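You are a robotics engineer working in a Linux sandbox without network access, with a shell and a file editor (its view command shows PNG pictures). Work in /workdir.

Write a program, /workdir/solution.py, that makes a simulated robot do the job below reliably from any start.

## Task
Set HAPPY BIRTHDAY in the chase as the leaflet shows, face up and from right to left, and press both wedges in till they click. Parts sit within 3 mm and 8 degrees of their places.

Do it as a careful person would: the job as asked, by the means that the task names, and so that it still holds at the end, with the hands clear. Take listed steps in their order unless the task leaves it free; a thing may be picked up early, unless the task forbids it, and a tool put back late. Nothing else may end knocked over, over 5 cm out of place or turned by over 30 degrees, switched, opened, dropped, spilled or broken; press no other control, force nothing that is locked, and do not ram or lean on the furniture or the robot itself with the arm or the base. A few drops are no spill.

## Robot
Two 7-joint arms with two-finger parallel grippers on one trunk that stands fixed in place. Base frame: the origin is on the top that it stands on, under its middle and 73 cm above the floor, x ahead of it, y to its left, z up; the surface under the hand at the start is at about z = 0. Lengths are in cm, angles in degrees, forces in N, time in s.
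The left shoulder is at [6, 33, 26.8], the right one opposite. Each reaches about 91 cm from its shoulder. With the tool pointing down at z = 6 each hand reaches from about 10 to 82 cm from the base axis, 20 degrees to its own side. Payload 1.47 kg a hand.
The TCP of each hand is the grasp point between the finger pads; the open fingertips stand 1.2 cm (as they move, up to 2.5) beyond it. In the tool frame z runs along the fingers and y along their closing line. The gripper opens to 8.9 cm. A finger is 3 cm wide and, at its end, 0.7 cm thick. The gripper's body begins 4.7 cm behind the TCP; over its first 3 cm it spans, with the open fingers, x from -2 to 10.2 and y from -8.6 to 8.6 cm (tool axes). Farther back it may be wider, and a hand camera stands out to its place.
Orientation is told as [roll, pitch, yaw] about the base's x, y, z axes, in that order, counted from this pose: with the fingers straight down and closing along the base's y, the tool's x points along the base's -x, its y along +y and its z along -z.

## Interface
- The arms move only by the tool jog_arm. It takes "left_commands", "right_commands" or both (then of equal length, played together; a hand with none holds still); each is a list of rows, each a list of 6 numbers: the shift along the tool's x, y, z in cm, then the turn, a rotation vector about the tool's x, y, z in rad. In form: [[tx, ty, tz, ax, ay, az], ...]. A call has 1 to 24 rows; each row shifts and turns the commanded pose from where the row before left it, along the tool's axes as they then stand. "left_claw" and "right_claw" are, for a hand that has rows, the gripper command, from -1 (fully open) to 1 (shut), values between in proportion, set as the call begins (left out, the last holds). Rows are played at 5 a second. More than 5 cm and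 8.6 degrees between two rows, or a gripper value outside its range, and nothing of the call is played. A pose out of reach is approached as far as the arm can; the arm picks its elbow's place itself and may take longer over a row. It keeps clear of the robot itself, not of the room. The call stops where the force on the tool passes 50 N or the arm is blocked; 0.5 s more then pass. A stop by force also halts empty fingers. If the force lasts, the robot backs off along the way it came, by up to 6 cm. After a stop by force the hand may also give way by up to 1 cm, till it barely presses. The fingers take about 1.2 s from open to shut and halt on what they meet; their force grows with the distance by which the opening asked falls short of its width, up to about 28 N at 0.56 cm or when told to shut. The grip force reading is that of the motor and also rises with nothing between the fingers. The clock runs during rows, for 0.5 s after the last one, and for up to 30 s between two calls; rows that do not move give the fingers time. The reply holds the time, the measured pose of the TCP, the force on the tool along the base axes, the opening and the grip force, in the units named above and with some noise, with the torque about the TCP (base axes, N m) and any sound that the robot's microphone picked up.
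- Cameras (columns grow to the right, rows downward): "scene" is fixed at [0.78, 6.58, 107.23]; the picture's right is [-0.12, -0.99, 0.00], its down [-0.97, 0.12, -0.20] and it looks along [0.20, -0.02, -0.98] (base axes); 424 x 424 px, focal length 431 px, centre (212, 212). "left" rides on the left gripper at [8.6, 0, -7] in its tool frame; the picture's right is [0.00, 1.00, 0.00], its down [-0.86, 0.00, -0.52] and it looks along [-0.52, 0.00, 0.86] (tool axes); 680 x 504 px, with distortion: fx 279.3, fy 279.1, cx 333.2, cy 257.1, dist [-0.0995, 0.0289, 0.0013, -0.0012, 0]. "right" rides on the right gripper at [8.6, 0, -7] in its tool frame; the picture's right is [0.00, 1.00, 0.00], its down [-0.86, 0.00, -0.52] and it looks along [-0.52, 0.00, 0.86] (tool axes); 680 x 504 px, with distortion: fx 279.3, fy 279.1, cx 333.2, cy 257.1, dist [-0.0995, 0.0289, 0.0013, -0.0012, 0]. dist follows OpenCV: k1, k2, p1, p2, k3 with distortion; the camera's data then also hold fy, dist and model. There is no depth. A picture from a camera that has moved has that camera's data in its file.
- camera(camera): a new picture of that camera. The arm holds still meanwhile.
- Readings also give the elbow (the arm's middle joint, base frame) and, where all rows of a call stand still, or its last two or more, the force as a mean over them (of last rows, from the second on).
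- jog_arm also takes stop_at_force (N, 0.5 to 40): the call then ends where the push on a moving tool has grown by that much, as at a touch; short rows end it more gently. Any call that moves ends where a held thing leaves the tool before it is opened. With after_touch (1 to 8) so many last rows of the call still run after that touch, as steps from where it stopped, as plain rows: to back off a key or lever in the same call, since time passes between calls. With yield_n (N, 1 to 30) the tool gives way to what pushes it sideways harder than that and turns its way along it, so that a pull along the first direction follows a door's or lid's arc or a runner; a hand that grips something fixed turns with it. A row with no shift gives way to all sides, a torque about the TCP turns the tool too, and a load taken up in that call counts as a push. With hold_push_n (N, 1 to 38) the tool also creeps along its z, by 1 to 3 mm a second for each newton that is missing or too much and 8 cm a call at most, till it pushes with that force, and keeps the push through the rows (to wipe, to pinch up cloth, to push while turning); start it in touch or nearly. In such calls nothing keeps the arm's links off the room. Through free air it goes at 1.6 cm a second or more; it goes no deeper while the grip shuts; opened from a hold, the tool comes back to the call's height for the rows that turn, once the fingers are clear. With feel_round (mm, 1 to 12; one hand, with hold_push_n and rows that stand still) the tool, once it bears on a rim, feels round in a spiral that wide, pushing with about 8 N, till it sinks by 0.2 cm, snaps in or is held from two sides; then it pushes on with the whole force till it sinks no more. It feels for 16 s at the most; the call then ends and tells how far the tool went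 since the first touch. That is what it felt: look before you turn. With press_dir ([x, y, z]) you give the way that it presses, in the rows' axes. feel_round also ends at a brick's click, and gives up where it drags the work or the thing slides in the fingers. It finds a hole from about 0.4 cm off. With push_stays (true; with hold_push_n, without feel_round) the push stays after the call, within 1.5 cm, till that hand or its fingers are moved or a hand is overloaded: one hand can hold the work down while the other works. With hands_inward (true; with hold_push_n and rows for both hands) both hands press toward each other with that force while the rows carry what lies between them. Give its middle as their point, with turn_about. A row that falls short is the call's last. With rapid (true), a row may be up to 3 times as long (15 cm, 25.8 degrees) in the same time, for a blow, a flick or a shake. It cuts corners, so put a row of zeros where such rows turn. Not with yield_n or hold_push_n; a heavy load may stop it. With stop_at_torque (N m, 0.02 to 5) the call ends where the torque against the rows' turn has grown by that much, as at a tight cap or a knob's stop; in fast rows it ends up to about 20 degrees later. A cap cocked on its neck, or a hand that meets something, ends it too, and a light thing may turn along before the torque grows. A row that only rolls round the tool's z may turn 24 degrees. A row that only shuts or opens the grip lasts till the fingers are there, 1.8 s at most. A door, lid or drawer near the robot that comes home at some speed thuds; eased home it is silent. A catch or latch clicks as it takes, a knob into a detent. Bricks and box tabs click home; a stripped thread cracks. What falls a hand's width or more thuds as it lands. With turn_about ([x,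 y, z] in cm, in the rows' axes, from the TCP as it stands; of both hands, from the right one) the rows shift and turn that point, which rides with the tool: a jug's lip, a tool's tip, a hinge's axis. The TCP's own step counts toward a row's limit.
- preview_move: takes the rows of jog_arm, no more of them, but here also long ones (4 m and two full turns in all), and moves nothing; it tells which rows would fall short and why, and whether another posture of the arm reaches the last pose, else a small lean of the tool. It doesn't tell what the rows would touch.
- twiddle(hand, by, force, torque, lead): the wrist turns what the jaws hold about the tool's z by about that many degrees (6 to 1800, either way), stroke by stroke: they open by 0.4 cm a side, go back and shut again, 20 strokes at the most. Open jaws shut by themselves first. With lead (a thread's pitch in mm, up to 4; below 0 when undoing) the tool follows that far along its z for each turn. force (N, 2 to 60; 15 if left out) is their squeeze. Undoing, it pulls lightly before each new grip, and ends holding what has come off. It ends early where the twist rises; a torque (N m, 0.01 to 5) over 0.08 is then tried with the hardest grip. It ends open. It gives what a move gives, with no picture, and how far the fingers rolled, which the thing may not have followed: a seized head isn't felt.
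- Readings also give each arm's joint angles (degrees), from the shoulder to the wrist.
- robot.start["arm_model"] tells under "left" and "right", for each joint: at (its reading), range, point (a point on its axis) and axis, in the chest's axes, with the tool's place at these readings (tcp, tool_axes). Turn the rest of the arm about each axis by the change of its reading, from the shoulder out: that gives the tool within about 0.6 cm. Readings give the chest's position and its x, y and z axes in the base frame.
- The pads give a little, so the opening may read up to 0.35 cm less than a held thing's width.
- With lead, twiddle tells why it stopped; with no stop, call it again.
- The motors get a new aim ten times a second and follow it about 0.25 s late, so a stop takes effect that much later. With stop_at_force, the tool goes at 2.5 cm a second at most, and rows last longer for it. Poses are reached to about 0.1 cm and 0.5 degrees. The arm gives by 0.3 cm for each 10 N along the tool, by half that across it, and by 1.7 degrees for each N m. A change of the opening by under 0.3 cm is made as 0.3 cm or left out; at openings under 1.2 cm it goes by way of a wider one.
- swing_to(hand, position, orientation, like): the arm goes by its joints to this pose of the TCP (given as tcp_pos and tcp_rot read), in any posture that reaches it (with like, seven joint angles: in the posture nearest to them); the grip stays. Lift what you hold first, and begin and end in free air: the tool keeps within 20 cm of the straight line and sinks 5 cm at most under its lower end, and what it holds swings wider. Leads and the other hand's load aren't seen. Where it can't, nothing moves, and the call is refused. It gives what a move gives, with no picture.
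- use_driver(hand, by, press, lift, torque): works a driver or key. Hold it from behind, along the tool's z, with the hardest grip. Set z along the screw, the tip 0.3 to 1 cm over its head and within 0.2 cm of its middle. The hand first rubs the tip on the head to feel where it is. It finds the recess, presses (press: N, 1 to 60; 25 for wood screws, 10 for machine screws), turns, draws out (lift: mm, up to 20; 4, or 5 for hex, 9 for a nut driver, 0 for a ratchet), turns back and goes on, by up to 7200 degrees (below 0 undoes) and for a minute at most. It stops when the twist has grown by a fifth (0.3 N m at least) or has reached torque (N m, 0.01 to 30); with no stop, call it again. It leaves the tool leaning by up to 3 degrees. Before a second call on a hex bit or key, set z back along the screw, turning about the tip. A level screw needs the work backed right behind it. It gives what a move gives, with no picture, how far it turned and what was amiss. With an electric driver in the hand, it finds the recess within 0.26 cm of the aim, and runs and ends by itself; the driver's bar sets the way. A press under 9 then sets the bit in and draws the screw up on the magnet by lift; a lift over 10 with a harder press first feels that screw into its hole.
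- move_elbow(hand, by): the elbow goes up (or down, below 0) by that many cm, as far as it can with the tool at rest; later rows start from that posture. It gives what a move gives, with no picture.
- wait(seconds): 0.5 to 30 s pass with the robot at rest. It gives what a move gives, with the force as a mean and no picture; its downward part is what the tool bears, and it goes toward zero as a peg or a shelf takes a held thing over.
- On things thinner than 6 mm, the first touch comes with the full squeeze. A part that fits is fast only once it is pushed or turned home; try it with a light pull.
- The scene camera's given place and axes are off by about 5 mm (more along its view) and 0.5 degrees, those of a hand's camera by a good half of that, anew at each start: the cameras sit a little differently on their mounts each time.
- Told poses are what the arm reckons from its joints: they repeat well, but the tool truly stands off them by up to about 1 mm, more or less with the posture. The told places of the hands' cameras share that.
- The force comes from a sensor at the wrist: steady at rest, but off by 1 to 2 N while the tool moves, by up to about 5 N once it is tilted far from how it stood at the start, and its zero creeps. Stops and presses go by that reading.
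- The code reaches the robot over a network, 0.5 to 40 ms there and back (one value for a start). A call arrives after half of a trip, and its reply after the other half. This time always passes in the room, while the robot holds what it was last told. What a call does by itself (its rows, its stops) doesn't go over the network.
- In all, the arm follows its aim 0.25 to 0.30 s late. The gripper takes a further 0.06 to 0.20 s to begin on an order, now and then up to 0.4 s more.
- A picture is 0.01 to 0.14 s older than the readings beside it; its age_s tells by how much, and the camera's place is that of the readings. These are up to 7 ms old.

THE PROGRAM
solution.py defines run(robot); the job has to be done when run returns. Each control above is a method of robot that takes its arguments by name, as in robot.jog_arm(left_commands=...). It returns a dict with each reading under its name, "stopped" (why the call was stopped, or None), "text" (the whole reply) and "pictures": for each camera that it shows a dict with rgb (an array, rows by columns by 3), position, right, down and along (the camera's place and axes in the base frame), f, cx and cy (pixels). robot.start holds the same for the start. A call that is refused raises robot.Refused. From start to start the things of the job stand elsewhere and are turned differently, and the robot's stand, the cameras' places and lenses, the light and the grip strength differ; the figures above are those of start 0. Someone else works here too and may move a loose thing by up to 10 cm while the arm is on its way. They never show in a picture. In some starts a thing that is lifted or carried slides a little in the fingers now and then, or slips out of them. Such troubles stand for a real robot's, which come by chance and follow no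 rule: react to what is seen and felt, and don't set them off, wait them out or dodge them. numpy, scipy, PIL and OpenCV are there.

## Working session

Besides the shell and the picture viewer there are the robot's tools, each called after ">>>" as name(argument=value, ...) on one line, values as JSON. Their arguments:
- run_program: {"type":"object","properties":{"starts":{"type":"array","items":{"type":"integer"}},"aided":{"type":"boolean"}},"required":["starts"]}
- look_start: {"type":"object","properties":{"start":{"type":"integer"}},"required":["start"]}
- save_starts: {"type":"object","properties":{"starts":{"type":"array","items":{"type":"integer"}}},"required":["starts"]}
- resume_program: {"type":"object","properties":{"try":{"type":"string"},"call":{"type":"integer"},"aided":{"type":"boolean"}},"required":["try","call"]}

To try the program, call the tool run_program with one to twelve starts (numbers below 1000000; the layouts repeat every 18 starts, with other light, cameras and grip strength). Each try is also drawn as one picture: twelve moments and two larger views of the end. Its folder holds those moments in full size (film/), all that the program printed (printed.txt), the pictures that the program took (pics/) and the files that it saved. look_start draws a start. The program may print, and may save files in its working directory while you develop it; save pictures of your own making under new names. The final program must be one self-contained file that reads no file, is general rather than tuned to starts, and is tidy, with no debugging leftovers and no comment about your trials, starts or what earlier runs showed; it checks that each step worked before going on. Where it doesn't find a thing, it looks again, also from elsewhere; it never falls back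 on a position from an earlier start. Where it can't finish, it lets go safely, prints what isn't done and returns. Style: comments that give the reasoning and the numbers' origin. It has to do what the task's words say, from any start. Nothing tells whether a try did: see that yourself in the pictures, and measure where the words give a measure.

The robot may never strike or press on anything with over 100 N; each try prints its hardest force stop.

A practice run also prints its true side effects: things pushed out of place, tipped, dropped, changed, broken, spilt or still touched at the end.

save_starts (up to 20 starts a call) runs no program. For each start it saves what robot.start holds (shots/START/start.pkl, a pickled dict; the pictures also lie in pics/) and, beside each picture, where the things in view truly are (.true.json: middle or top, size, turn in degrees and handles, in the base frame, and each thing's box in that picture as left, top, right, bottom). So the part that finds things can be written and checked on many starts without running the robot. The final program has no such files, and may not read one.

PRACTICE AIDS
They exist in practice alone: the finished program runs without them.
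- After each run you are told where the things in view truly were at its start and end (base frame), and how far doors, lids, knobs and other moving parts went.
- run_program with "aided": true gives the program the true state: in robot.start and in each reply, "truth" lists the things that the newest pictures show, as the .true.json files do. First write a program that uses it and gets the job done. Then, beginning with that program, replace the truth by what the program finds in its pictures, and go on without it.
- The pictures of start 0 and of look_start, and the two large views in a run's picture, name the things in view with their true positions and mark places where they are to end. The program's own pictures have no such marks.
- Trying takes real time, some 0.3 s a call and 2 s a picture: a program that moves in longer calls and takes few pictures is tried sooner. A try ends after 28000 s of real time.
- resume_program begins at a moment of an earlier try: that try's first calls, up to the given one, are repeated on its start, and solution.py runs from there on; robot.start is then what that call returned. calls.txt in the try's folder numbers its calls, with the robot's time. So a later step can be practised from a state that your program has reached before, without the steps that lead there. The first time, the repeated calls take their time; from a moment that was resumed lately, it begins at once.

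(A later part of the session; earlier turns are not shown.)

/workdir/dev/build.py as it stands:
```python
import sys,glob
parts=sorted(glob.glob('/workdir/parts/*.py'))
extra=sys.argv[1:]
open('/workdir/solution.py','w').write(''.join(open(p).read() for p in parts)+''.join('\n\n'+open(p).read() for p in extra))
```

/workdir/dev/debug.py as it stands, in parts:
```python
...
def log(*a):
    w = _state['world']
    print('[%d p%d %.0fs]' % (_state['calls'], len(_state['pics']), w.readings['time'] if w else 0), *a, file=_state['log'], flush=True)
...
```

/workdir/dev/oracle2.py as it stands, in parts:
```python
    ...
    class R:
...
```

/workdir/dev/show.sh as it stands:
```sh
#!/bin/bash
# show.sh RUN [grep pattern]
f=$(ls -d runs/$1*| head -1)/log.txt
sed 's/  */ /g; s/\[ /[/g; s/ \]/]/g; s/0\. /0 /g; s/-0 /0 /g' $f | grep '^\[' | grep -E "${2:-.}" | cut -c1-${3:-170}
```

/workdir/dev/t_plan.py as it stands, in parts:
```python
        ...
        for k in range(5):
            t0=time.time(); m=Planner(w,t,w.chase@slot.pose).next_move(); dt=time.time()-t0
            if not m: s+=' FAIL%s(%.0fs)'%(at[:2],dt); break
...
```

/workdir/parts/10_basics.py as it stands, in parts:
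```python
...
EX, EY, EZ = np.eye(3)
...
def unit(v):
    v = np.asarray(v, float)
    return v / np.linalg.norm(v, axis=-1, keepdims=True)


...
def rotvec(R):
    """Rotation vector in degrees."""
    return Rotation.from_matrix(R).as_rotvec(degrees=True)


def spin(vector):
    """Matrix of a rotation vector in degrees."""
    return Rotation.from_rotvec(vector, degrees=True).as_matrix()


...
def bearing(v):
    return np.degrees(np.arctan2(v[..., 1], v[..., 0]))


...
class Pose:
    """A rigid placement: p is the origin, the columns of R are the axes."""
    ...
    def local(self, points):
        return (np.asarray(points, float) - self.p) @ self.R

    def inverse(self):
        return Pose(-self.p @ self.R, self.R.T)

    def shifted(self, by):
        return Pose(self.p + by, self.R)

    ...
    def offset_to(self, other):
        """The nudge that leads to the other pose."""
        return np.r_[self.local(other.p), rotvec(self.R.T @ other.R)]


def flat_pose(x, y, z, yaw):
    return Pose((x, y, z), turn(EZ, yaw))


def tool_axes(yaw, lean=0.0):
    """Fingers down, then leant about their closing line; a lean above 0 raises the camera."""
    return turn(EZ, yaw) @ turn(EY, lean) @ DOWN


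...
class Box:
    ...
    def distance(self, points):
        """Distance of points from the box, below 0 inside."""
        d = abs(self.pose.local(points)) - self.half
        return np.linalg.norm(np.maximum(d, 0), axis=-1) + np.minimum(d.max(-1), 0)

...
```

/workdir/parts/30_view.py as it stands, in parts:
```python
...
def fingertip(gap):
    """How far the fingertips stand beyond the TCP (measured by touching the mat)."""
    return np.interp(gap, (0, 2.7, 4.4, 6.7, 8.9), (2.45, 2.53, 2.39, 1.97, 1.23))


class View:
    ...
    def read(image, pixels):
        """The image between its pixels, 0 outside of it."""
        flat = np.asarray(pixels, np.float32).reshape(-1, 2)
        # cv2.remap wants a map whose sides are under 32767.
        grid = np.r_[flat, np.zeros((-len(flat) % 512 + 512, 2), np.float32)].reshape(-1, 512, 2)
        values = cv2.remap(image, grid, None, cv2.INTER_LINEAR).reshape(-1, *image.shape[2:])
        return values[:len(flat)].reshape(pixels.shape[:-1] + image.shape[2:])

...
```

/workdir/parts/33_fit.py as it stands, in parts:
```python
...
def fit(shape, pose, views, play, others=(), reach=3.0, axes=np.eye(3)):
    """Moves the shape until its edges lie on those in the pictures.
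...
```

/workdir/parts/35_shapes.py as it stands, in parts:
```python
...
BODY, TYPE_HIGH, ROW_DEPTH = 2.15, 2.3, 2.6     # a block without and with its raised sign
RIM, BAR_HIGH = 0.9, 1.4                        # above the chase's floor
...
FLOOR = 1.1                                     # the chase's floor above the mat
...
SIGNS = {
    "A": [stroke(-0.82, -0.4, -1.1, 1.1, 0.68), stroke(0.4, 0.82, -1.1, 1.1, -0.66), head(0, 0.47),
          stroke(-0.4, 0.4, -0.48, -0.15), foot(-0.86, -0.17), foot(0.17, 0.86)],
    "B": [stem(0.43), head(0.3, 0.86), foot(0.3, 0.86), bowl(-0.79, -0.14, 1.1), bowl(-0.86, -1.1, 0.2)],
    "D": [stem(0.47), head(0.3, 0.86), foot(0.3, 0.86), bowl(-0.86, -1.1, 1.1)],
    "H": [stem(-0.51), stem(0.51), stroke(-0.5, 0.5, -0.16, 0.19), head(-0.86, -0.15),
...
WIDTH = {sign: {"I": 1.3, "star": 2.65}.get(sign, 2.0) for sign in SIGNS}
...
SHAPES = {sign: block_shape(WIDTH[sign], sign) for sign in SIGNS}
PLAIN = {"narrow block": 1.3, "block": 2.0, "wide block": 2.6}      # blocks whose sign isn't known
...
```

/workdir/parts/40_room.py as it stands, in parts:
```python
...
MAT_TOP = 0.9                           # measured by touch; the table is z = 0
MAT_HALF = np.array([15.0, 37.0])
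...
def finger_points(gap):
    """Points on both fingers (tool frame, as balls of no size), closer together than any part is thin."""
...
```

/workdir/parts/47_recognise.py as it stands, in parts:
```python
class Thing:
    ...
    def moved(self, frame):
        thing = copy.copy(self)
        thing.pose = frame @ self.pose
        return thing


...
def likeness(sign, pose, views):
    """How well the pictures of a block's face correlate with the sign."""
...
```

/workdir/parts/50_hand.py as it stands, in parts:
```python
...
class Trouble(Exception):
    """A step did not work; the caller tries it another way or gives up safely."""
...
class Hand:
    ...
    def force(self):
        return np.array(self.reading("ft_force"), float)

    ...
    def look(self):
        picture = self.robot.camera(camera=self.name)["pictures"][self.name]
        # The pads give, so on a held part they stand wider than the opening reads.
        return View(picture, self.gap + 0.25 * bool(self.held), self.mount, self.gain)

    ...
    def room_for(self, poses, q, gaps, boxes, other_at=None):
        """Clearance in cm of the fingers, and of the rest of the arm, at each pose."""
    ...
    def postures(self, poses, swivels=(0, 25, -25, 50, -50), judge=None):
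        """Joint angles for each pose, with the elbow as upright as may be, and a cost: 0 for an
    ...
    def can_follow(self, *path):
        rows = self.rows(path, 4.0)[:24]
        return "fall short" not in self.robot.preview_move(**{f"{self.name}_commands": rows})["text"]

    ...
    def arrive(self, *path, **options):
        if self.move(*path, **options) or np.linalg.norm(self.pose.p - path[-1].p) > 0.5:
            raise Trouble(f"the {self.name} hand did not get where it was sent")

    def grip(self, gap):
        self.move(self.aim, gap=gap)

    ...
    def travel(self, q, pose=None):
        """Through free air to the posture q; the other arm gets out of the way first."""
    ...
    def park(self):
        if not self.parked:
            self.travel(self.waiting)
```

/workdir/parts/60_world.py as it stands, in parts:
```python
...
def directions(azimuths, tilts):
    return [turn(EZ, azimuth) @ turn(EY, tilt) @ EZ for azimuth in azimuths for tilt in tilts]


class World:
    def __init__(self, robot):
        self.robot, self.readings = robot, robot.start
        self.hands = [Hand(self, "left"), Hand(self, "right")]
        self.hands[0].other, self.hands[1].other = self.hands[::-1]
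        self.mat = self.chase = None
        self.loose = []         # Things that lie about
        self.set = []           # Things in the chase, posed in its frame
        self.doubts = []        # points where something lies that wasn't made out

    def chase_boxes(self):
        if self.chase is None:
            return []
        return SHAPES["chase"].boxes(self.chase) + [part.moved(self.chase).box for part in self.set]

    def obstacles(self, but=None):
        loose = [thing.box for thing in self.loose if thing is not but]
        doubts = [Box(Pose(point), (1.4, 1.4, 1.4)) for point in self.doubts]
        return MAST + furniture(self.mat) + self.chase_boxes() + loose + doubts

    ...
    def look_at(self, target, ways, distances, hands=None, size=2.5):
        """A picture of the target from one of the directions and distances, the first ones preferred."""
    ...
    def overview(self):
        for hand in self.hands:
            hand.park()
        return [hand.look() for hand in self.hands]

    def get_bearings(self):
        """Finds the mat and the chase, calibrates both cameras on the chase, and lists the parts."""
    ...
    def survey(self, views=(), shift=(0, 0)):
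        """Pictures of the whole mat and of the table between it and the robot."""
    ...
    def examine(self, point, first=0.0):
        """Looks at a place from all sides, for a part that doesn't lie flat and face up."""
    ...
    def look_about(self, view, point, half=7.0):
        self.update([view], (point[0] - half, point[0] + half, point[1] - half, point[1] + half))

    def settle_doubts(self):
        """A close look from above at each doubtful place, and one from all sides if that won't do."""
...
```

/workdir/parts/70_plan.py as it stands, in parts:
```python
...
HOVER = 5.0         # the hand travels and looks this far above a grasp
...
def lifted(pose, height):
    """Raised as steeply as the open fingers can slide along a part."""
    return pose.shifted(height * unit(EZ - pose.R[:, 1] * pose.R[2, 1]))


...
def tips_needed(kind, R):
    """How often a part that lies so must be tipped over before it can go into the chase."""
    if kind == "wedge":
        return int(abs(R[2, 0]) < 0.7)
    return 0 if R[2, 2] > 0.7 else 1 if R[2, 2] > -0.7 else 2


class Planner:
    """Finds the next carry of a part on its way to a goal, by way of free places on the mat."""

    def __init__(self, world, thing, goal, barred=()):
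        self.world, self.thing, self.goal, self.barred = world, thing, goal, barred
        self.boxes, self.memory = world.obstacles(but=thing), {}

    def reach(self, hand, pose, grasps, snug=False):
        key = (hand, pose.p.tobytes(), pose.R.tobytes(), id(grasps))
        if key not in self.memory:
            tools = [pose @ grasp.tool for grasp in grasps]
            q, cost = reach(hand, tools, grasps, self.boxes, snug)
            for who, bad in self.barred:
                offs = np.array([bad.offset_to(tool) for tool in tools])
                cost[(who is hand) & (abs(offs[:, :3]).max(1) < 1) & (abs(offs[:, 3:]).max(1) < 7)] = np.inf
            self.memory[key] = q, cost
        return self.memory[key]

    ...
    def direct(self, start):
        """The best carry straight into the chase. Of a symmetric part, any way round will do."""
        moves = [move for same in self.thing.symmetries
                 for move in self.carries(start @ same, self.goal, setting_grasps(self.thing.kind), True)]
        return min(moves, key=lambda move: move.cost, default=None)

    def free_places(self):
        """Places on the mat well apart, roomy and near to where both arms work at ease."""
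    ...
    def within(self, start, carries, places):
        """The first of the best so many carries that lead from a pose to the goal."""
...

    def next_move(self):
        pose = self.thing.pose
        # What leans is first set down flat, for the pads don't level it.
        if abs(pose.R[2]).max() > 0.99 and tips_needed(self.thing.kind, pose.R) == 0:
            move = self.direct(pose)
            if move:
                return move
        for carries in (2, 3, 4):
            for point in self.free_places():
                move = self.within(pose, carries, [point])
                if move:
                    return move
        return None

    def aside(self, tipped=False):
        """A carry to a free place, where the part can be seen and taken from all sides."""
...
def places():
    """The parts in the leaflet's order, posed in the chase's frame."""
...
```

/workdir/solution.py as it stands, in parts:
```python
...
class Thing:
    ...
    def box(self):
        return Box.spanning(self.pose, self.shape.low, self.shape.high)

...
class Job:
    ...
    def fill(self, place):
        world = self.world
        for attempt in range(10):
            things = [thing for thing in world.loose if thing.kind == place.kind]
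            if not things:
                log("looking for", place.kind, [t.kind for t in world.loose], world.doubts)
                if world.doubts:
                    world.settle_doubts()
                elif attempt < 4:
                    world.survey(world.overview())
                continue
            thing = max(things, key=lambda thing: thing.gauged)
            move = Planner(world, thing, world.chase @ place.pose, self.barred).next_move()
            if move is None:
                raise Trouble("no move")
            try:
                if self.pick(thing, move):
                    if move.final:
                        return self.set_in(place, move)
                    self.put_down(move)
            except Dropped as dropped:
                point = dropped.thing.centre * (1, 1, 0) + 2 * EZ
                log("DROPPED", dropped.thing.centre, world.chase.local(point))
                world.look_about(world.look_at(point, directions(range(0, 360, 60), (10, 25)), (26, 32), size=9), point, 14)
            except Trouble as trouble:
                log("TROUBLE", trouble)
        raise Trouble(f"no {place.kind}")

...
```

View /workdir/tmp/a.png

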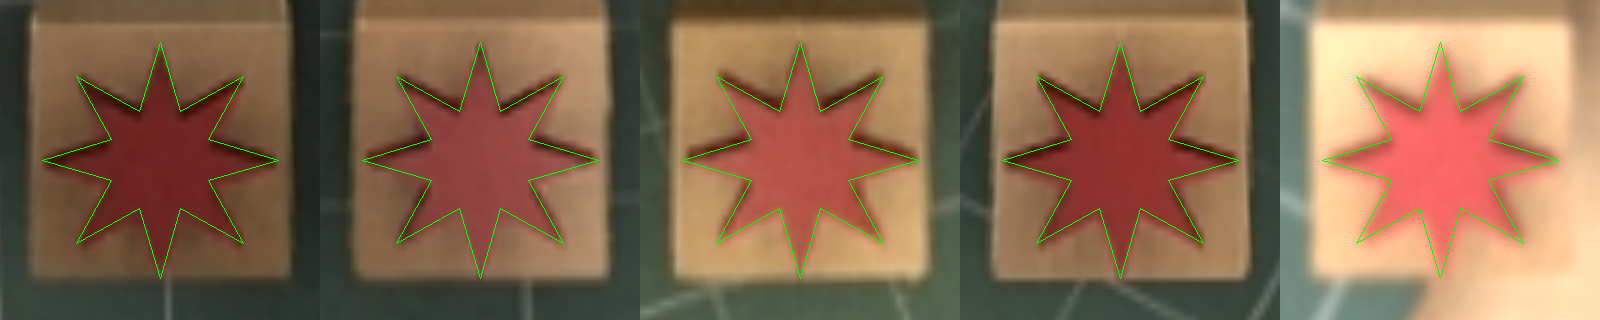

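```bash
cd /workdir && cat > parts/80_job.py <<'E'


# ---------------------------------------------------------------- handling one part

class Carry:
    """Takes a part and puts it down or sets it in the chase, as a Move says."""

    def __init__(self, world, thing, move):
        self.world, self.thing, self.move = world, thing, move
        self.hand, self.grasp = move.hand, move.grasp

    def go_above(self, pose, q):
        tool = pose @ self.grasp.tool
        try:
            self.hand.travel(q, lifted(tool, HOVER))
        except Trouble as trouble:
            if not isinstance(trouble, Dropped):
                self.world.barred.append((self.hand, tool))
            raise

    def pick(self):
        """Takes the part. Gives False, with the hand clear, where the plan no longer fits."""
        world, hand, grasp, thing, move = self.world, self.hand, self.grasp, self.thing, self.move
        thing.pose = move.start
        self.go_above(move.start, move.q_start)
        hand.grip(grasp.opening)
        # Somebody may have moved it, or put something in the way, since it was last seen.
        world.look_about(hand.look(), thing.centre)
        off = move.start.offset_to(thing.pose)
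        log("pick", thing.kind, hand.name, thing in world.loose, round(thing.score, 2), off, thing.centre, move.final, round(move.cost, 1))
        if thing not in world.loose or np.linalg.norm(off[:3]) > 1.0 or np.linalg.norm(off[3:]) > 8:
            return False
        tool = thing.pose @ grasp.tool
        fingers, rest = hand.room_for([tool], move.q_start[None], [grasp.opening], world.obstacles(but=thing))
        if fingers[0] < 0.03 or rest[0] < -0.3 or not hand.can_follow(lifted(tool, 2.2), tool):
            world.barred.append((hand, tool))
            return False
        hand.arrive(lifted(tool, 2.6), step=1.5)
        blocked = hand.move(tool, step=0.4, stop_at_force=5)
        if not blocked:
            hand.grip(0)
        log("  gripped", blocked, hand.gap, grasp.width)
        # A raised sign adds 0.15 cm to a block, and a wrong guess of its side at least 0.3.
        if blocked or not -0.12 < hand.gap - grasp.width < 0.22:
            self.let_go()
            world.barred.append((hand, tool))
            world.examine(thing.centre)
            return False
        if move.final and not thing.gauged:
            thing.gauged = True
            if hand.gap + world.give > (WIDTH["star"] + ROW_DEPTH) / 2:
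                thing.pose = thing.pose @ flat_pose(0, 0, 0, 90)
                self.let_go()
                return False
        if thing.kind == "bar":
            world.give = grasp.width - hand.gap
        world.loose.remove(thing)
        hand.held = thing.moved(tool.inverse())
        hand.arrive(lifted(tool, HOVER), step=1.5)
        return True

    def let_go(self, spare=1.3):
        hand = self.hand
        hand.held = None
        hand.grip(min(hand.gap + spare, self.grasp.opening))
        hand.move(lifted(hand.aim, HOVER), step=1.5)

    def see_held(self, view):
        """Where the part sits in the fingers. The pads fix all but its place and turn between them."""
        held, tool = self.hand.held, view.tool
        gripped, sink = tool @ held.pose, -unit(EZ - tool.R[:, 1] * tool.R[2, 1])
        pose, support = fit(held.shape, gripped, [view], (0.15, 0.05, 0.03, 0.1, 0.3, 0.5), axes=tool.R)
        first = support
        for slide, tilt in itertools.product((0, 0.35, 0.7), (0, -10, 10)):
            about = spin(tilt * tool.R[:, 1])
            tips = tool((0, 0, fingertip(view.gap) - 0.5))
            guess = Pose(tips + about @ (gripped.p - tips) + slide * sink, about @ gripped.R)
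            other, more = fit(held.shape, guess, [view], (0.3, 0.05, 0.3, 0.1, 6, 0.5), reach=4, axes=tool.R)
            # A freer fit always gains a little, so it has to gain more than that.
            if more > max(support, first + 0.08):
                pose, support = other, more
        log("  held", round(first, 2), round(support, 2), gripped.offset_to(pose))
        held.pose = tool.inverse() @ pose

    def put_down(self, goal=None, q=None):
        """Lowers the part till it touches the mat."""
        hand = self.hand
        goal, q = (self.move.goal, self.move.q_goal) if goal is None else (goal, q)
        self.go_above(goal, q)
        view = hand.look()
        self.see_held(view)
        self.world.look_about(view, goal.p)
        tool = goal @ hand.held.pose.inverse()
        if np.linalg.norm(rotvec(tool.R.T @ hand.aim.R)) > 12:
            tool = goal @ self.grasp.tool
        hand.move(lifted(tool, -0.1), step=0.4, stop_at_force=4)
        thing = hand.held.moved(hand.pose)
        log("  put", goal.offset_to(thing.pose))
        self.let_go()
        thing.pose = Pose(thing.pose.p + EZ * (goal.p[2] - thing.pose.p[2]), goal.R)
        self.world.loose.append(thing)

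    # ---- in the chase

    def at(self, x, y, z):
        """The tool's pose with the part so far from its place, along the chase's axes."""
        return self.home.shifted(self.world.chase.R @ (x, y, z))

    def where(self, pose=None):
        return ((pose or self.hand.pose).p - self.home.p) @ self.world.chase.R

    def feel(self, step, force, x=None, y=None, z=None):
        """Moves along the chase's axes until it gets there or the part touches something."""
        goal = [now if wish is None else wish for now, wish in zip(self.where(self.hand.aim), (x, y, z))]
        stopped = self.hand.move(self.at(*goal), step=step, stop_at_force=force)
        log("    feel", np.array(goal), stopped, self.where(), "F", self.hand.force @ self.world.chase.R)
        return stopped

    def set_in(self, place):
        world, hand = self.world, self.hand
        self.go_above(self.move.goal, self.move.q_goal)
        view = hand.look()
        self.see_held(view)
        if not world.see_chase(view, hand.held.moved(view.tool).box):
            raise Trouble("the chase is not where it was")
        self.home = world.chase @ place.pose @ hand.held.pose.inverse()
        if np.linalg.norm(rotvec(self.home.R.T @ hand.aim.R)) > 15:
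            raise Trouble(f"the {place.kind} has turned in the fingers")
        if place.kind == "bar":
            self.lay_bar()
        else:
            self.lower_into_row(place)
        # The fingers open only a little, for the other row stands 1.6 cm away.
        self.let_go(0.55)

    def lay_bar(self):
        """Its notches leave 0.05 cm all round, less than the arm's aim, so it is felt in."""
        self.hand.arrive(self.at(0, 0, RIM + 0.7))
        self.feel(0.15, 4, z=0)
        for _ in range(4):
            # With one end still on the rim its middle would stand 0.45 cm high.
            if self.where()[2] < 0.2:
                return
            self.hand.move(self.hand.aim, hold_push_n=6, feel_round=3)
            log("    felt", self.where())
        raise Trouble("the bar does not go into its notches")

    def lower_into_row(self, place):
        """The bar stands 0.5 cm above the rim, so a part can find its channel by touching it."""
        hand, out = self.hand, np.sign(place.pose.p[1])
        between = (RIM + BAR_HIGH) / 2
        # A block comes down clear of its neighbour; the wedge's tip has 0.35 cm to either side.
        left = -0.12 if place.kind == "wedge" else self.world.slack.get(out, 0.0) - 0.4
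        # The fingertips stop 0.1 cm above the bar; from there a block sinks the last bit alone.
        tips = self.world.chase.local(self.home(finger_points(hand.gap)[:, :3]))[:, 2].min()
        lowest = 0.0 if place.kind == "wedge" else max(0.08, BAR_HIGH + 0.1 - tips)
        for attempt in range(4):
            hand.arrive(self.at(left, out * (0.25 + 0.05 * attempt), TYPE_HIGH + 0.4), step=1.5)
            if self.feel(0.3, 5, z=between) and self.where()[2] > between + 0.15:
                left -= 0.25 * (self.where()[2] > BAR_HIGH + 0.3 and place.kind != "wedge")
                hand.move(lifted(hand.aim, 1.0))
                continue
            self.feel(0.05, 3.5, y=-0.3 * out)
            # The channel is about 0.15 cm wider than the part, and this centres it.
            self.feel(0.15, 6, x=0 if place.kind == "wedge" else None,
                      y=self.where(hand.aim)[1] + 0.05 * out, z=lowest)
            if place.kind == "wedge":
                return
            if self.where()[2] < min(lowest + 0.2, RIM - 0.15):
                break
            hand.move(lifted(hand.aim, 1.0))
        else:
            raise Trouble(f"the {place.kind} does not go into its row")
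        # Sliding to the right also closes any gap further along the row.
        for _ in range(2):
            if self.where()[0] < -0.15:
                self.feel(0.07, 4, x=0.25)


# ---------------------------------------------------------------- the job

class Job:
    def __init__(self, robot):
        self.world = World(robot)

    def plan(self, place):
        """The next carry toward filling a place, as (thing, move), or None after a look round."""
        world, goal = self.world, self.world.chase @ place.pose
        things = [thing for thing in world.loose if thing.kind == place.kind]
        if not things:
            return self.search(place.kind)
        planners = [Planner(world, thing, goal) for thing in things]
        choices = [(planner.thing, planner.straight()) for planner in planners]
        choices = [choice for choice in choices if choice[1]]
        if choices:
            thing, move = min(choices, key=lambda choice: choice[1].cost - choice[0].gauged)
        else:
            thing, move = next(((p.thing, move) for p in planners if (move := p.roundabout())), (things[0], None))
        if not thing.examined and (thing.kind == "wedge" or world.on_edge(thing)):
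            world.examine(thing.centre, bearing(thing.pose.R[:, 1]))
            return None
        return (thing, move) if move else self.make_room(thing)

    def make_room(self, thing):
        """Moves the nearest other part away from one that can't be taken."""
        world = self.world
        for other in sorted(world.loose, key=lambda other: other.box.distance(thing.centre)):
            if other is not thing and other.box.distance(thing.centre) < 7:
                move = Planner(world, other).aside()
                if move:
                    return other, move
        raise Trouble(f"neither hand can take the {thing.kind}")

    def search(self, kind):
        """A missing block may be one whose sign couldn't be seen; else the table is searched anew."""
        world = self.world
        log("looking for", kind, [t.kind for t in world.loose], world.doubts)
        if world.doubts:
            return world.settle_doubts()
        plain = [thing for thing in world.loose if thing.kind in PLAIN and kind in SIGNS]
        for thing in sorted(plain, key=lambda thing: abs(PLAIN[thing.kind] - WIDTH[kind])):
            if not thing.examined:
                world.examine(thing.centre)
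                return None
            # If no sign shows from any side, it lies on it.
            move = Planner(world, thing).aside(tipped=True) or Planner(world, thing).aside()
            if move:
                thing.examined = False
                return thing, move
        world.survey(world.overview())
        return None

    def fill(self, place):
        world = self.world
        for _ in range(20):
            carry = None
            try:
                step = self.plan(place)
                carry = step and Carry(world, *step)
                if carry and carry.pick():
                    if not carry.move.final:
                        carry.put_down()
                    else:
                        carry.set_in(place)
                        if world.see_set(carry.hand.look(), place):
                            return
            except Dropped as dropped:
                print(f"Looking for it: {dropped}")
                log("DROPPED", dropped.thing.centre, world.chase.local(dropped.thing.centre))
                world.look_for_dropped(dropped.thing)
            except Trouble as trouble:
                print(f"Trying again: {trouble}")
                log("TROUBLE", trouble)
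                if carry and carry.hand.held:
                    raise
        raise Trouble(f"the {place.kind} could not be set")

    def press(self, place):
        world = self.world
        head = (world.chase @ place.pose)((0, 0, 3.4))
        tools = [Pose(head + fingertip(0) * EZ, tool_axes(bearing(world.chase.R[:, 0]) + yaw)) for yaw in (90, -90, 0, 180)]
        hand = min(world.hands, key=lambda hand: hand.parked)
        q, cost = hand.postures([lifted(tool, HOVER) for tool in tools])
        i = (cost + abs(q - hand.joints).max(1) / 200).argmin()
        hand.grip(0)
        hand.travel(q[i], lifted(tools[i], HOVER))
        hand.look()
        hand.move(lifted(tools[i], 2.5))
        hand.move(lifted(tools[i], -0.1), step=0.2, stop_at_force=3)
        for k in range(16):
            log("  press", hand.pose.p - tools[i].p, hand.force, world.readings["stopped"])
            if hand.force[2] > 38:
                break
            hand.move(lifted(hand.aim, -0.15))
        log(world.readings["text"])
        hand.move(lifted(tools[i], HOVER))
        hand.look()

    def work(self):
        self.world.get_bearings()
        log([(t.kind, round(float(t.score), 2)) for t in self.world.loose], self.world.doubts, [h.mount for h in self.world.hands], self.world.chase.p)
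        for place in places():
            self.fill(place)
            if place.kind == "wedge":
                self.press(place)
        for hand in self.world.hands:
            hand.park()


def run(robot):
    Job(robot).work()
E
cat >> parts/60_world.py <<'E'

    def on_edge(self, thing):
        """Whether it lies so near the mat's edge that it may lean on it."""
        return -0.4 < (abs(self.mat.local(thing.centre)[:2]) - MAT_HALF).max() < 2.0

    def look_for_dropped(self, thing):
        point = thing.centre * (1, 1, 0) + 2 * EZ
        view = self.look_at(point, directions(range(0, 360, 60), (10, 25)), (26, 32), size=9)
        if view:
            self.look_about(view, point, 14)

    def see_chase(self, view, *screens):
        """Brings the chase's pose up to date; tells whether it is about where it was."""
        screens = [part.moved(self.chase).box for part in self.set] + list(screens)
        pose, support = fit(SHAPES["chase"], self.chase, [view], (0.3, 0.3, 0.02, 0.05, 0.05, 0.5), screens, reach=4)
        log("  chase", round(support, 2), self.chase.offset_to(pose))
        if support > 0.45:
            self.chase = flat_pose(*pose.p[:2], MAT_TOP + FLOOR, bearing(pose.R[:, 0]))
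        return support > 0.45

    def see_set(self, view, place):
        """Whether the part that was just let go stands in its place."""
        self.see_chase(view, place.moved(self.chase).box)
        home, screens = self.chase @ place.pose, self.chase_boxes()
        fits = [fit(place.shape, home @ Pose((x, 0, 0)), [view], (0.3, 0.1, 0.02, 0.5, 0.5, 2), screens, axes=home.R)
                for x in (0, -0.4)]
        pose, support = max(fits, key=lambda one: one[1])
        off = home.offset_to(pose)
        log("  sits", round(support, 2), place.kind in SIGNS and round(likeness(place.kind, pose, [view]), 2), off)
        self.set.append(place)
        self.slack[np.sign(place.pose.p[1])] = min(0.0, off[0])
        return True
E
python3 - <<'E'
def sub(path, a, b, n=1):
    path='/workdir/parts/'+path
    s=open(path).read(); assert s.count(a)>=1,(path,a); open(path,'w').write(s.replace(a,b,n))
sub('60_world.py','''wasn't made out
''','''wasn't made out
        self.barred = []        # (hand, tool pose) that was tried in vain
        self.slack = {}         # how far left of its place each row's last block stands
        self.give = 0.0         # how much less than a part's width the opening reads
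''')
sub('70_plan.py','''    def __init__(self, world, thing, goal, barred=()):
        self.world, self.thing, self.goal, self.barred = world, thing, goal, barred
''','''    def __init__(self, world, thing, goal=None):
        self.world, self.thing, self.goal = world, thing, goal
''')
sub('70_plan.py','in self.barred:','in self.world.barred:')
sub('70_plan.py','''    def next_move(self):
        pose = self.thing.pose
        # What leans is first set down flat, for the pads don't level it.
        if abs(pose.R[2]).max() > 0.99 and tips_needed(self.thing.kind, pose.R) == 0:
            move = self.direct(pose)
            if move:
                return move
        for carries in (2, 3, 4):
            for point in self.free_places():
                move = self.within(pose, carries, [point])
''','''    def straight(self):
        pose = self.thing.pose
        # What leans is first set down flat, for the pads don't level it.
        if abs(pose.R[2]).max() > 0.99 and tips_needed(self.thing.kind, pose.R) == 0:
            return self.direct(pose)
        return None

    def roundabout(self):
        for carries in (2, 3, 4):
            for point in self.free_places():
                move = self.within(self.thing.pose, carries, [point])
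''')
E
sed -i 's/Planner(w,t,w.chase@slot.pose).next_move()/(lambda p:p.straight() or p.roundabout())(Planner(w,t,w.chase@slot.pose))/' dev/t_plan.py
python3 dev/build.py dev/debug.py; python3 -c "import solution"
```

```text
(no output)
```

>>> run_program(starts=[0,16])

```text
start 0: the program ran to its end; ended at 700 s after 428 calls; force stops 0; side effects: type is still touched; picture: runs/017_start0/film.png
truly, at the start (base frame, cm): type chase middle [30.4, -0.1, 1.9], turned -104.0 degrees; spacing bar middle [47.9, 11.7, 1.6], turned -80.0 degrees; star block middle [37.5, -14.5, 2.1], turned 178.0 degrees; letter h block middle [41.5, 29.7, 2.1], turned -77.0 degrees; letter a block middle [15.8, 7.9, 1.2], turned -41.0 degrees; letter p block middle [38.6, 23.2, 2.1], turned 95.0 degrees; letter p block middle [46.5, -30.3, 2.1], turned -71.0 degrees; letter y block middle [10.4, 19.2, 1.2], turned -121.0 degrees; star block middle [21.8, 34.4, 2.1], turned -71.0 degrees; letter b block middle [32.9, 32.7, 2.1], turned -65.0 degrees; letter i block middle [43.4, -20.5, 2.1], turned 28.0 degrees; letter r block middle [21.8, -14.6, 2.1], turned 15.0 degrees; letter t block middle [21.8, -28.0, 2.1], turned 178.0 degrees; letter h block middle [46.1, -34.8, 2.1], turned 89.0 degrees; letter d block middle [39.1, -36.7, 2.1], turned -70.0 degrees; letter a block middle [32.1, -36.7, 2.1], turned -58.0 degrees
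truly, at the end (base frame, cm): type chase middle [30.4, -0.1, 1.9], turned -104.0 degrees; spacing bar middle [30.4, -0.2, 2.7], turned 76.0 degrees; star block middle [30.8, -7.5, 3.2], turned 76.0 degrees; letter h block middle [31.4, -5.3, 3.2], turned -104.0 degrees; letter a block middle [31.8, -3.3, 3.2], turned -104.0 degrees; letter p block middle [32.8, 0.6, 3.2], turned -105.0 degrees; letter p block middle [32.3, -1.4, 3.2], turned -104.0 degrees; letter y block middle [33.3, 2.5, 3.2], turned -104.0 degrees; star block middle [33.9, 4.9, 3.2], turned 76.0 degrees; letter b block middle [26.5, -6.8, 3.2], turned -104.0 degrees; letter i block middle [27.0, -5.2, 3.2], turned -104.0 degrees; letter r block middle [27.4, -3.6, 3.2], turned -104.0 degrees; letter t block middle [27.9, -1.7, 3.2], turned -104.0 degrees; letter h block middle [28.4, 0.3, 3.2], turned 76.0 degrees; letter d block middle [28.8, 2.2, 3.2], turned -104.0 degrees; letter a block middle [29.3, 4.3, 3.2], turned -107.0 degrees
Trying again: the right arm has no way there
Trying again: the right arm finds no clear way
Trying again: the left arm finds no clear way
Trying again: the left arm finds no clear way
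Trying again: the left arm finds no clear way
Trying again: the left arm finds no clear way
Trying again: the left arm finds no clear way
Trying again: the left arm finds no clear way
Trying again: the right arm has no way there
Looking for it: the Y slipped out of the fingers
Trying again: the Y does not go into its row
e)
    ~~~~~~~~~~~~~~~~~~~^^^^^^^
  File "solution.py", line 1788, in lower_into_row
    raise Trouble(f"the {place.kind} does not go into its row")
<run_path>.Trouble: the Y does not go into its row

start 16: the program ran to its end; ended at 684 s after 431 calls; force stops 0; side effects: type is still touched; picture: runs/017_start16/film.png
truly, at the start (base frame, cm): type chase middle [24.5, 3.0, 1.9], turned -90.0 degrees; spacing bar middle [36.0, 3.0, 1.6], turned -90.0 degrees; star block middle [41.5, 1.6, 2.1], turned -61.0 degrees; letter h block middle [29.0, 29.9, 2.1], turned -137.0 degrees; letter a block middle [11.3, 12.9, 1.2], turned -81.0 degrees; letter p block middle [33.4, 34.3, 2.1], turned 31.0 degrees; letter p block middle [38.0, -32.5, 2.1], turned 175.0 degrees; star block middle [16.6, 26.4, 2.1], turned -155.0 degrees; letter b block middle [43.6, 27.9, 2.1], turned 84.0 degrees; letter i block middle [30.1, -18.8, 2.1], turned -105.0 degrees; letter r block middle [19.0, -23.3, 2.1], turned -44.0 degrees; letter t block middle [7.9, -20.2, 1.2], turned -110.0 degrees; letter h block middle [26.7, -32.7, 2.1], turned 85.0 degrees; letter d block middle [27.9, -28.0, 2.1], turned -158.0 degrees; letter a block middle [38.5, -26.9, 2.1], turned 155.0 degrees; letter y block middle [23.4, 19.2, 2.1], turned 89.0 degrees
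truly, at the end (base frame, cm): type chase middle [24.5, 3.0, 1.9], turned -90.0 degrees; spacing bar middle [24.6, 2.9, 2.7], turned 90.0 degrees; star block middle [26.7, -4.1, 3.2], turned -90.0 degrees; letter h block middle [26.7, -1.8, 3.2], turned -90.0 degrees; letter a block middle [22.4, 6.9, 3.2], turned -90.0 degrees; letter p block middle [26.7, 2.2, 3.2], turned -90.0 degrees; letter p block middle [26.7, 4.2, 3.2], turned -90.0 degrees; letter y block middle [21.9, 9.0, 5.2], turned -90.0 degrees; star block middle [26.7, 8.6, 3.2], turned -90.0 degrees; letter b block middle [22.4, -4.4, 3.2], turned -90.0 degrees; letter i block middle [22.3, -2.8, 3.2], turned -90.0 degrees; letter r block middle [22.3, -1.1, 3.2], turned -90.0 degrees; letter t block middle [22.3, 0.9, 3.2], turned -90.0 degrees; letter h block middle [22.3, 2.9, 3.2], turned -90.0 degrees; letter d block middle [22.4, 4.9, 3.2], turned -90.0 degrees; letter a block middle [26.7, 0.2, 3.2], turned -90.0 degrees
Trying again: the right arm has no way there
Trying again: the right arm has no way there
Trying again: the right arm finds no clear way
Trying again: the right arm finds no clear way
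Trying again: the left arm finds no clear way
Trying again: the left arm finds no clear way
Trying again: the Y does not go into its row
e)
    ~~~~~~~~~~~~~~~~~~~^^^^^^^
  File "solution.py", line 1788, in lower_into_row
    raise Trouble(f"the {place.kind} does not go into its row")
<run_path>.Trouble: the Y does not go into its row
```

```bash
cd /workdir; dev/show.sh 017_start16 | tail -32 | cut -c1-150; echo; dev/show.sh 017_start0 | tail -50 | grep -v feel | cut -c1-150
```

```text
[367 p69 596s] chase 0.83 [-0.03 0.04 -0.04 -0.01 0 -0.03]
[369 p69 599s] feel [-0.4 -0.25 1.15] False [-0.42 -0.3 1.15] F [-0.7 0 0.3]
[370 p69 602s] feel [-0.4 0.3 1.15] True [-0.43 0.17 1.12] F [-0.5 -0.9 0.5]
[371 p69 603s] feel [-0.4 0.12 0.43] False [-0.4 0.17 0.48] F [-0.3 0 0.3]
[372 p69 606s] feel [0.25 0.12 0.43] True [0.05 0.13 0.39] F [-2.3 0.19 0.3]
[375 p70 608s] chase 0.78 [0 0 -0.04 0 -0.01 0.04]
[375 p70 608s] sits 0.68 0.81 [-0.07 0.06 -0.01 -0.08 -0.16 1.69]
[379 p71 614s] pick A right True 0.82 [0.12 0.07 0 0 0 0.97] [11.17 12.84 1.07] True 2.3
[383 p71 618s] gripped False 2.6 2.6
[387 p72 622s] held 0.62 0.62 [0.14 0.04 0 0 -0.07 -0.02]
[387 p72 622s] chase 0.68 [0.05 0.05 0.01 -0.01 -0.03 0.2]
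[389 p72 625s] feel [-0.47 -0.25 1.15] False [-0.44 -0.24 1.14] F [0.7 0.6 -1.2]
[390 p72 628s] feel [-0.47 0.3 1.15] False [-0.45 0.21 1.14] F [1.2 -2.2 -0.3]
[391 p72 629s] feel [-0.47 0.25 0.45] False [-0.51 0.21 0.49] F [0.6 -3. 0.2]
[392 p72 632s] feel [0.25 0.25 0.45] False [0.2 0.21 0.5] F [-1.4 -3. -1.3]
[395 p73 635s] chase 0.66 [-0.02 -0.01 0.02 0 -0.03 0.09]
[395 p73 635s] sits 0.61 0.94 [-0.03 0.05 -0.01 -0.14 -0.53 1.46]
[398 p74 643s] pick Y right True 0.82 [0.08 -0.07 0 0 0 2.13] [19.07 39.04 1.97] False 1.9
[402 p74 647s] gripped False 1.99 2.0
[406 p75 652s] held 0.71 0.71 [0.01 -0.01 -0.02 0.16 0.05 -0.07]
[407 p75 655s] put [0.02 0.16 0.02 0.06 -0.12 -0.18]
[412 p76 662s] pick Y right True 0.79 [-0.14 0.11 0 0 0 0.18] [37.68 0.17 1.97] True 0.6
[416 p76 667s] gripped False 2.6 2.6
[419 p77 671s] held 0.27 0.62 [-0.75 -0.03 0.7 0.01 6.38 0.05]
[419 p77 671s] chase 0.67 [-0.04 0.02 0.01 -0.01 -0.04 0.03]
[421 p77 674s] feel [-0.43 -0.25 1.15] True [-0.54 -0.16 2.86] F [0.6 -0.2 0.8]
[424 p77 676s] feel [-0.68 -0.3 1.15] True [-0.81 -0.29 2.85] F [0.9 0.1 -0.3]
[427 p77 680s] feel [-0.93 -0.35 1.15] True [-0.93 -0.35 1.62] F [1.6 -0.21 -0.6]
[430 p77 683s] feel [-0.93 -0.4 1.15] True [-0.95 -0.36 1.61] F [1.3 0.1 -0.7]
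[431 p77 684s] TROUBLE the Y does not go into its row
[431 p77 684s] Traceback (most recent call last):
[431 p77 684s] end

[337 p65 571s] chase 0.74 [0 -0.01 -0.04 0 0 -0.02]
[337 p65 571s] sits 0.69 0.93 [-0.01 0.08 -0.01 0.08 -0.5 0.36]
[340 p66 575s] pick D right True 0.79 [-0.01 -0.07 0 0 0 0.52] [39.14 -36.68 1.97] True 0.3
[344 p66 579s] gripped False 2.6 2.6
[347 p67 583s] held 0.56 0.72 [0.19 0 0.04 0.01 -1.77 0.1]
[347 p67 583s] chase 0.67 [0.01 0.01 -0.03 0 0 0.03]
[355 p68 595s] chase 0.71 [0 0.01 -0.04 0 -0.01 0.01]
[355 p68 595s] sits 0.7 0.92 [-0.04 0.09 0 0.14 -0.57 -0.58]
[358 p69 600s] pick A right True 0.8 [0.07 0.02 0 0 0 -1.03] [32.16 -36.7 1.97] True 1.3
[362 p69 604s] gripped False 2.6 2.6
[365 p70 608s] held 0.63 0.63 [0.04 0 -0.01 0 -0.23 0.05]
[365 p70 608s] chase 0.69 [-0.01 -0.02 -0.04 0 -0.01 0.01]
[373 p71 620s] chase 0.74 [0.01 0.01 -0.03 0 -0.01 -0.02]
[373 p71 620s] sits 0.7 0.89 [-0.17 0.01 -0.01 0.25 -0.36 -2.1]
[377 p72 630s] pick Y left True 0.84 [0.36 -0.07 0 0 0 -0.11] [43.41 -0.31 1.97] False 3.0
[381 p72 635s] gripped False 2.6 2.6
[384 p73 638s] held 0.6 0.77 [-0.1 0 -0.4 0.05 -0.44 0.03]
[385 p73 641s] put [-0.08 0.01 -0.13 0.17 0.06 -0.04]
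[391 p74 648s] pick Y left True 0.77 [0.38 -0.03 0 0 0 -0.96] [41.62 -9.2 1.97] True 0.0
[395 p74 652s] gripped False 2.6 2.6
[396 p74 652s] ! jog_arm stopped in row 4 (left hand): the held thing left the tool; the commanded pose is now the measured one {}
[396 p74 653s] DROPPED [41.68 -9.2 7.] [6.07 13.13 5.]
[401 p76 658s] pick Y left True 0.78 [0.05 0.03 0 0 0 0.68] [41.52 -9.16 1.97] True 0.0
[405 p76 663s] gripped False 2.6 2.6
[408 p77 669s] held 0.58 0.68 [0.14 -0.01 -0.21 0.02 0.31 -0.2]
[408 p77 669s] chase 0.67 [0 0.09 -0.02 0 0.01 0.27]
[428 p77 700s] TROUBLE the Y does not go into its row
[428 p77 700s] Traceback (most recent call last):
[428 p77 700s] end
```

```bash
cd /workdir && for r in 017_start16 017_start0; do dev/show.sh $r 'sits|held' | sed 's/\[[0-9]* \(p[0-9]*\) [0-9]*s\]/\1/' | paste - - | cut -c1-170; done
```

```text
p20 held 0.68 0.82 [-0.09 -0.04 -0.16 0.01 0.03 -0.13]	p21 sits 0.78 False [-0.01 -0.04 -0.02 0.04 0.18 0.03]
p23 held 0.69 0.69 [0.04 -0.04 -0.03 0.01 -0.1 -0.2]	p24 sits 0.77 0.89 [-0.07 -0.06 -0.01 0.02 -0.39 0.31]
p26 held 0.64 0.64 [-0.21 -0.02 0 0.01 -0.02 0.01]	p27 sits 0.67 0.88 [-0.01 -0.09 0 0.07 0 -0.35]
p29 held 0.59 0.59 [0.08 0.03 0 -0.01 0 0.07]	p30 sits 0.58 0.89 [-0.25 -0.07 -0.01 0.06 -0.52 -0.87]
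p32 held 0.42 0.65 [0.15 0.05 0.17 0 -3.89 0.12]	p33 sits 0.72 0.9 [-0.07 -0.02 0 0.33 -0.65 -2.07]
p35 held 0.51 0.51 [-0.01 0.18 0.01 0.18 -0.01 0.19]	p37 held 0.38 0.54 [0.18 0.03 0.09 -0.01 -0.48 0.12]
p38 sits 0.68 0.88 [-0.03 -0.08 0 -0.11 -0.71 -0.21]	p40 held 0.59 0.59 [-0.15 -0.02 -0.02 0 0.09 0.13]
p41 sits 0.74 0.87 [-0.42 -0.03 -0.01 0.05 -0.33 -0.58]	p44 held 0.79 0.79 [-0.06 -0.02 -0.04 -0.02 -0.12 0.05]
p47 held 0.64 0.64 [0.15 0.02 -0.01 -0.01 -0.14 0.23]	p48 sits 0.66 0.93 [-0.07 -0.08 0 -0.18 -0.05 -0.54]
p50 held 0.64 0.64 [0.17 0.03 0.01 0 0.02 0.09]	p51 sits 0.77 0.82 [-0.14 0.1 0 0.11 -0.58 -0.6]
p53 held 0.56 0.56 [0.06 0.03 0 -0.01 -0.06 0.15]	p54 sits 0.65 0.89 [0 0.06 0 0.19 -0.58 0.16]
p56 held 0.63 0.63 [0.07 -0.03 -0.01 0 -0.13 0.04]	p57 sits 0.71 0.88 [-0.04 0.01 0 -0.25 -0.55 3.15]
p59 held 0.53 0.53 [0.13 0.03 0.04 0.01 -0.01 -0.02]	p61 held 0.59 0.59 [0.13 0.03 -0.02 0.01 0.09 -0.1]
p62 sits 0.73 0.91 [-0.02 0.09 0 0.04 -0.57 -0.61]	p64 held 0.53 0.66 [-0.14 0.03 -0.22 0.01 0.58 -0.03]
p66 held 0.62 0.62 [-0.09 -0.04 -0.02 0.01 -0.17 0.06]	p67 sits 0.72 0.91 [0 0.02 -0.01 -0.08 -0.69 0.21]
p69 held 0.55 0.66 [-0.15 0.03 -0.07 -0.01 1.35 -0.14]	p70 sits 0.68 0.81 [-0.07 0.06 -0.01 -0.08 -0.16 1.69]
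p72 held 0.62 0.62 [0.14 0.04 0 0 -0.07 -0.02]	p73 sits 0.61 0.94 [-0.03 0.05 -0.01 -0.14 -0.53 1.46]
p75 held 0.71 0.71 [0.01 -0.01 -0.02 0.16 0.05 -0.07]	p77 held 0.27 0.62 [-0.75 -0.03 0.7 0.01 6.38 0.05]
p24 held 0.71 0.8 [0.15 -0.03 -0.16 -0.01 -0.09 0.11]	p24 ! jog_arm stopped in row 1 (left hand): it sank and bears again, or is held from two sides; the commanded pose i
p25 sits 0.74 False [-0.01 0.02 -0.02 -0.04 0.21 -0.06]	p27 held 0.67 0.67 [0.01 -0.02 -0.03 0.01 -0.28 0.02]
p28 sits 0.82 0.89 [0.02 -0.08 -0.01 0.04 -0.28 -0.1]	p30 held 0.62 0.62 [-0.11 0.01 -0.01 0 0.09 0.13]
p31 sits 0.71 0.81 [-0.07 -0.06 0 -0.03 -0.14 0.35]	p33 held 0.63 0.73 [0.07 -0.01 0.06 0.01 -1.76 0.12]
p34 sits 0.73 0.87 [-0.26 -0.05 -0.01 -0.09 -0.44 2.34]	p36 held 0.54 0.64 [0.11 -0.01 0.08 0 -2.06 0.06]
p37 sits 0.68 0.85 [-0.06 -0.06 -0.01 0.06 -0.61 -0.57]	p39 held 0.55 0.67 [0.11 -0.01 -0.11 0 -4.05 0.04]
p40 sits 0.66 0.81 [-0.09 0 0 0.04 -0.81 0.21]	p42 held 0.61 0.73 [-0.41 -0.01 -0.53 0.11 9.97 0.13]
p44 held 0.62 0.71 [0.02 -0.09 -0.22 -0.35 -0.09 -0.13]	p46 held 0.67 0.67 [0.1 -0.01 0.01 0 -0.16 0.16]
p47 sits 0.77 0.92 [-0.13 -0.09 -0.01 0.04 -0.55 0.6]	p49 held 0.7 0.7 [0.17 -0.01 0 0.01 0.03 -0.04]
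p50 sits 0.77 0.89 [-0.14 -0.06 -0.01 0.05 0.22 -0.53]	p52 held 0.7 0.7 [0.06 -0.02 -0.01 0 -0.21 0.09]
p53 sits 0.67 0.78 [-0.09 0.06 -0.01 0.34 -0.53 0.46]	p55 held 0.57 0.57 [0.09 0 0.01 0 -0.08 -0.]
p56 sits 0.65 0.8 [-0.52 0.08 -0.01 0.22 -0.61 0.84]	p58 held 0.62 0.62 [-0.02 -0.01 -0.03 -0.01 -0.21 0.3]
p59 sits 0.75 0.89 [0.06 0.07 0 0.09 -0.56 -0.05]	p61 held 0.65 0.73 [-0.23 -0.06 0.15 -0.01 1.79 0.16]
p62 sits 0.82 0.93 [0.02 0.08 -0.01 0.1 -0.5 -0.34]	p64 held 0.65 0.65 [0.11 -0.01 -0.01 -0.01 -0.17 0.19]
p65 sits 0.69 0.93 [-0.01 0.08 -0.01 0.08 -0.5 0.36]	p67 held 0.56 0.72 [0.19 0 0.04 0.01 -1.77 0.1]
p68 sits 0.7 0.92 [-0.04 0.09 0 0.14 -0.57 -0.58]	p70 held 0.63 0.63 [0.04 0 -0.01 0 -0.23 0.05]
p71 sits 0.7 0.89 [-0.17 0.01 -0.01 0.25 -0.36 -2.1]	p73 held 0.6 0.77 [-0.1 0 -0.4 0.05 -0.44 0.03]
p74 ! jog_arm stopped in row 4 (left hand): the held thing left the tool; the commanded pose is now the measured one {}	p77 held 0.58 0.68 [0.14 -0.01 -0.21 0.02 0.31 -0.
```

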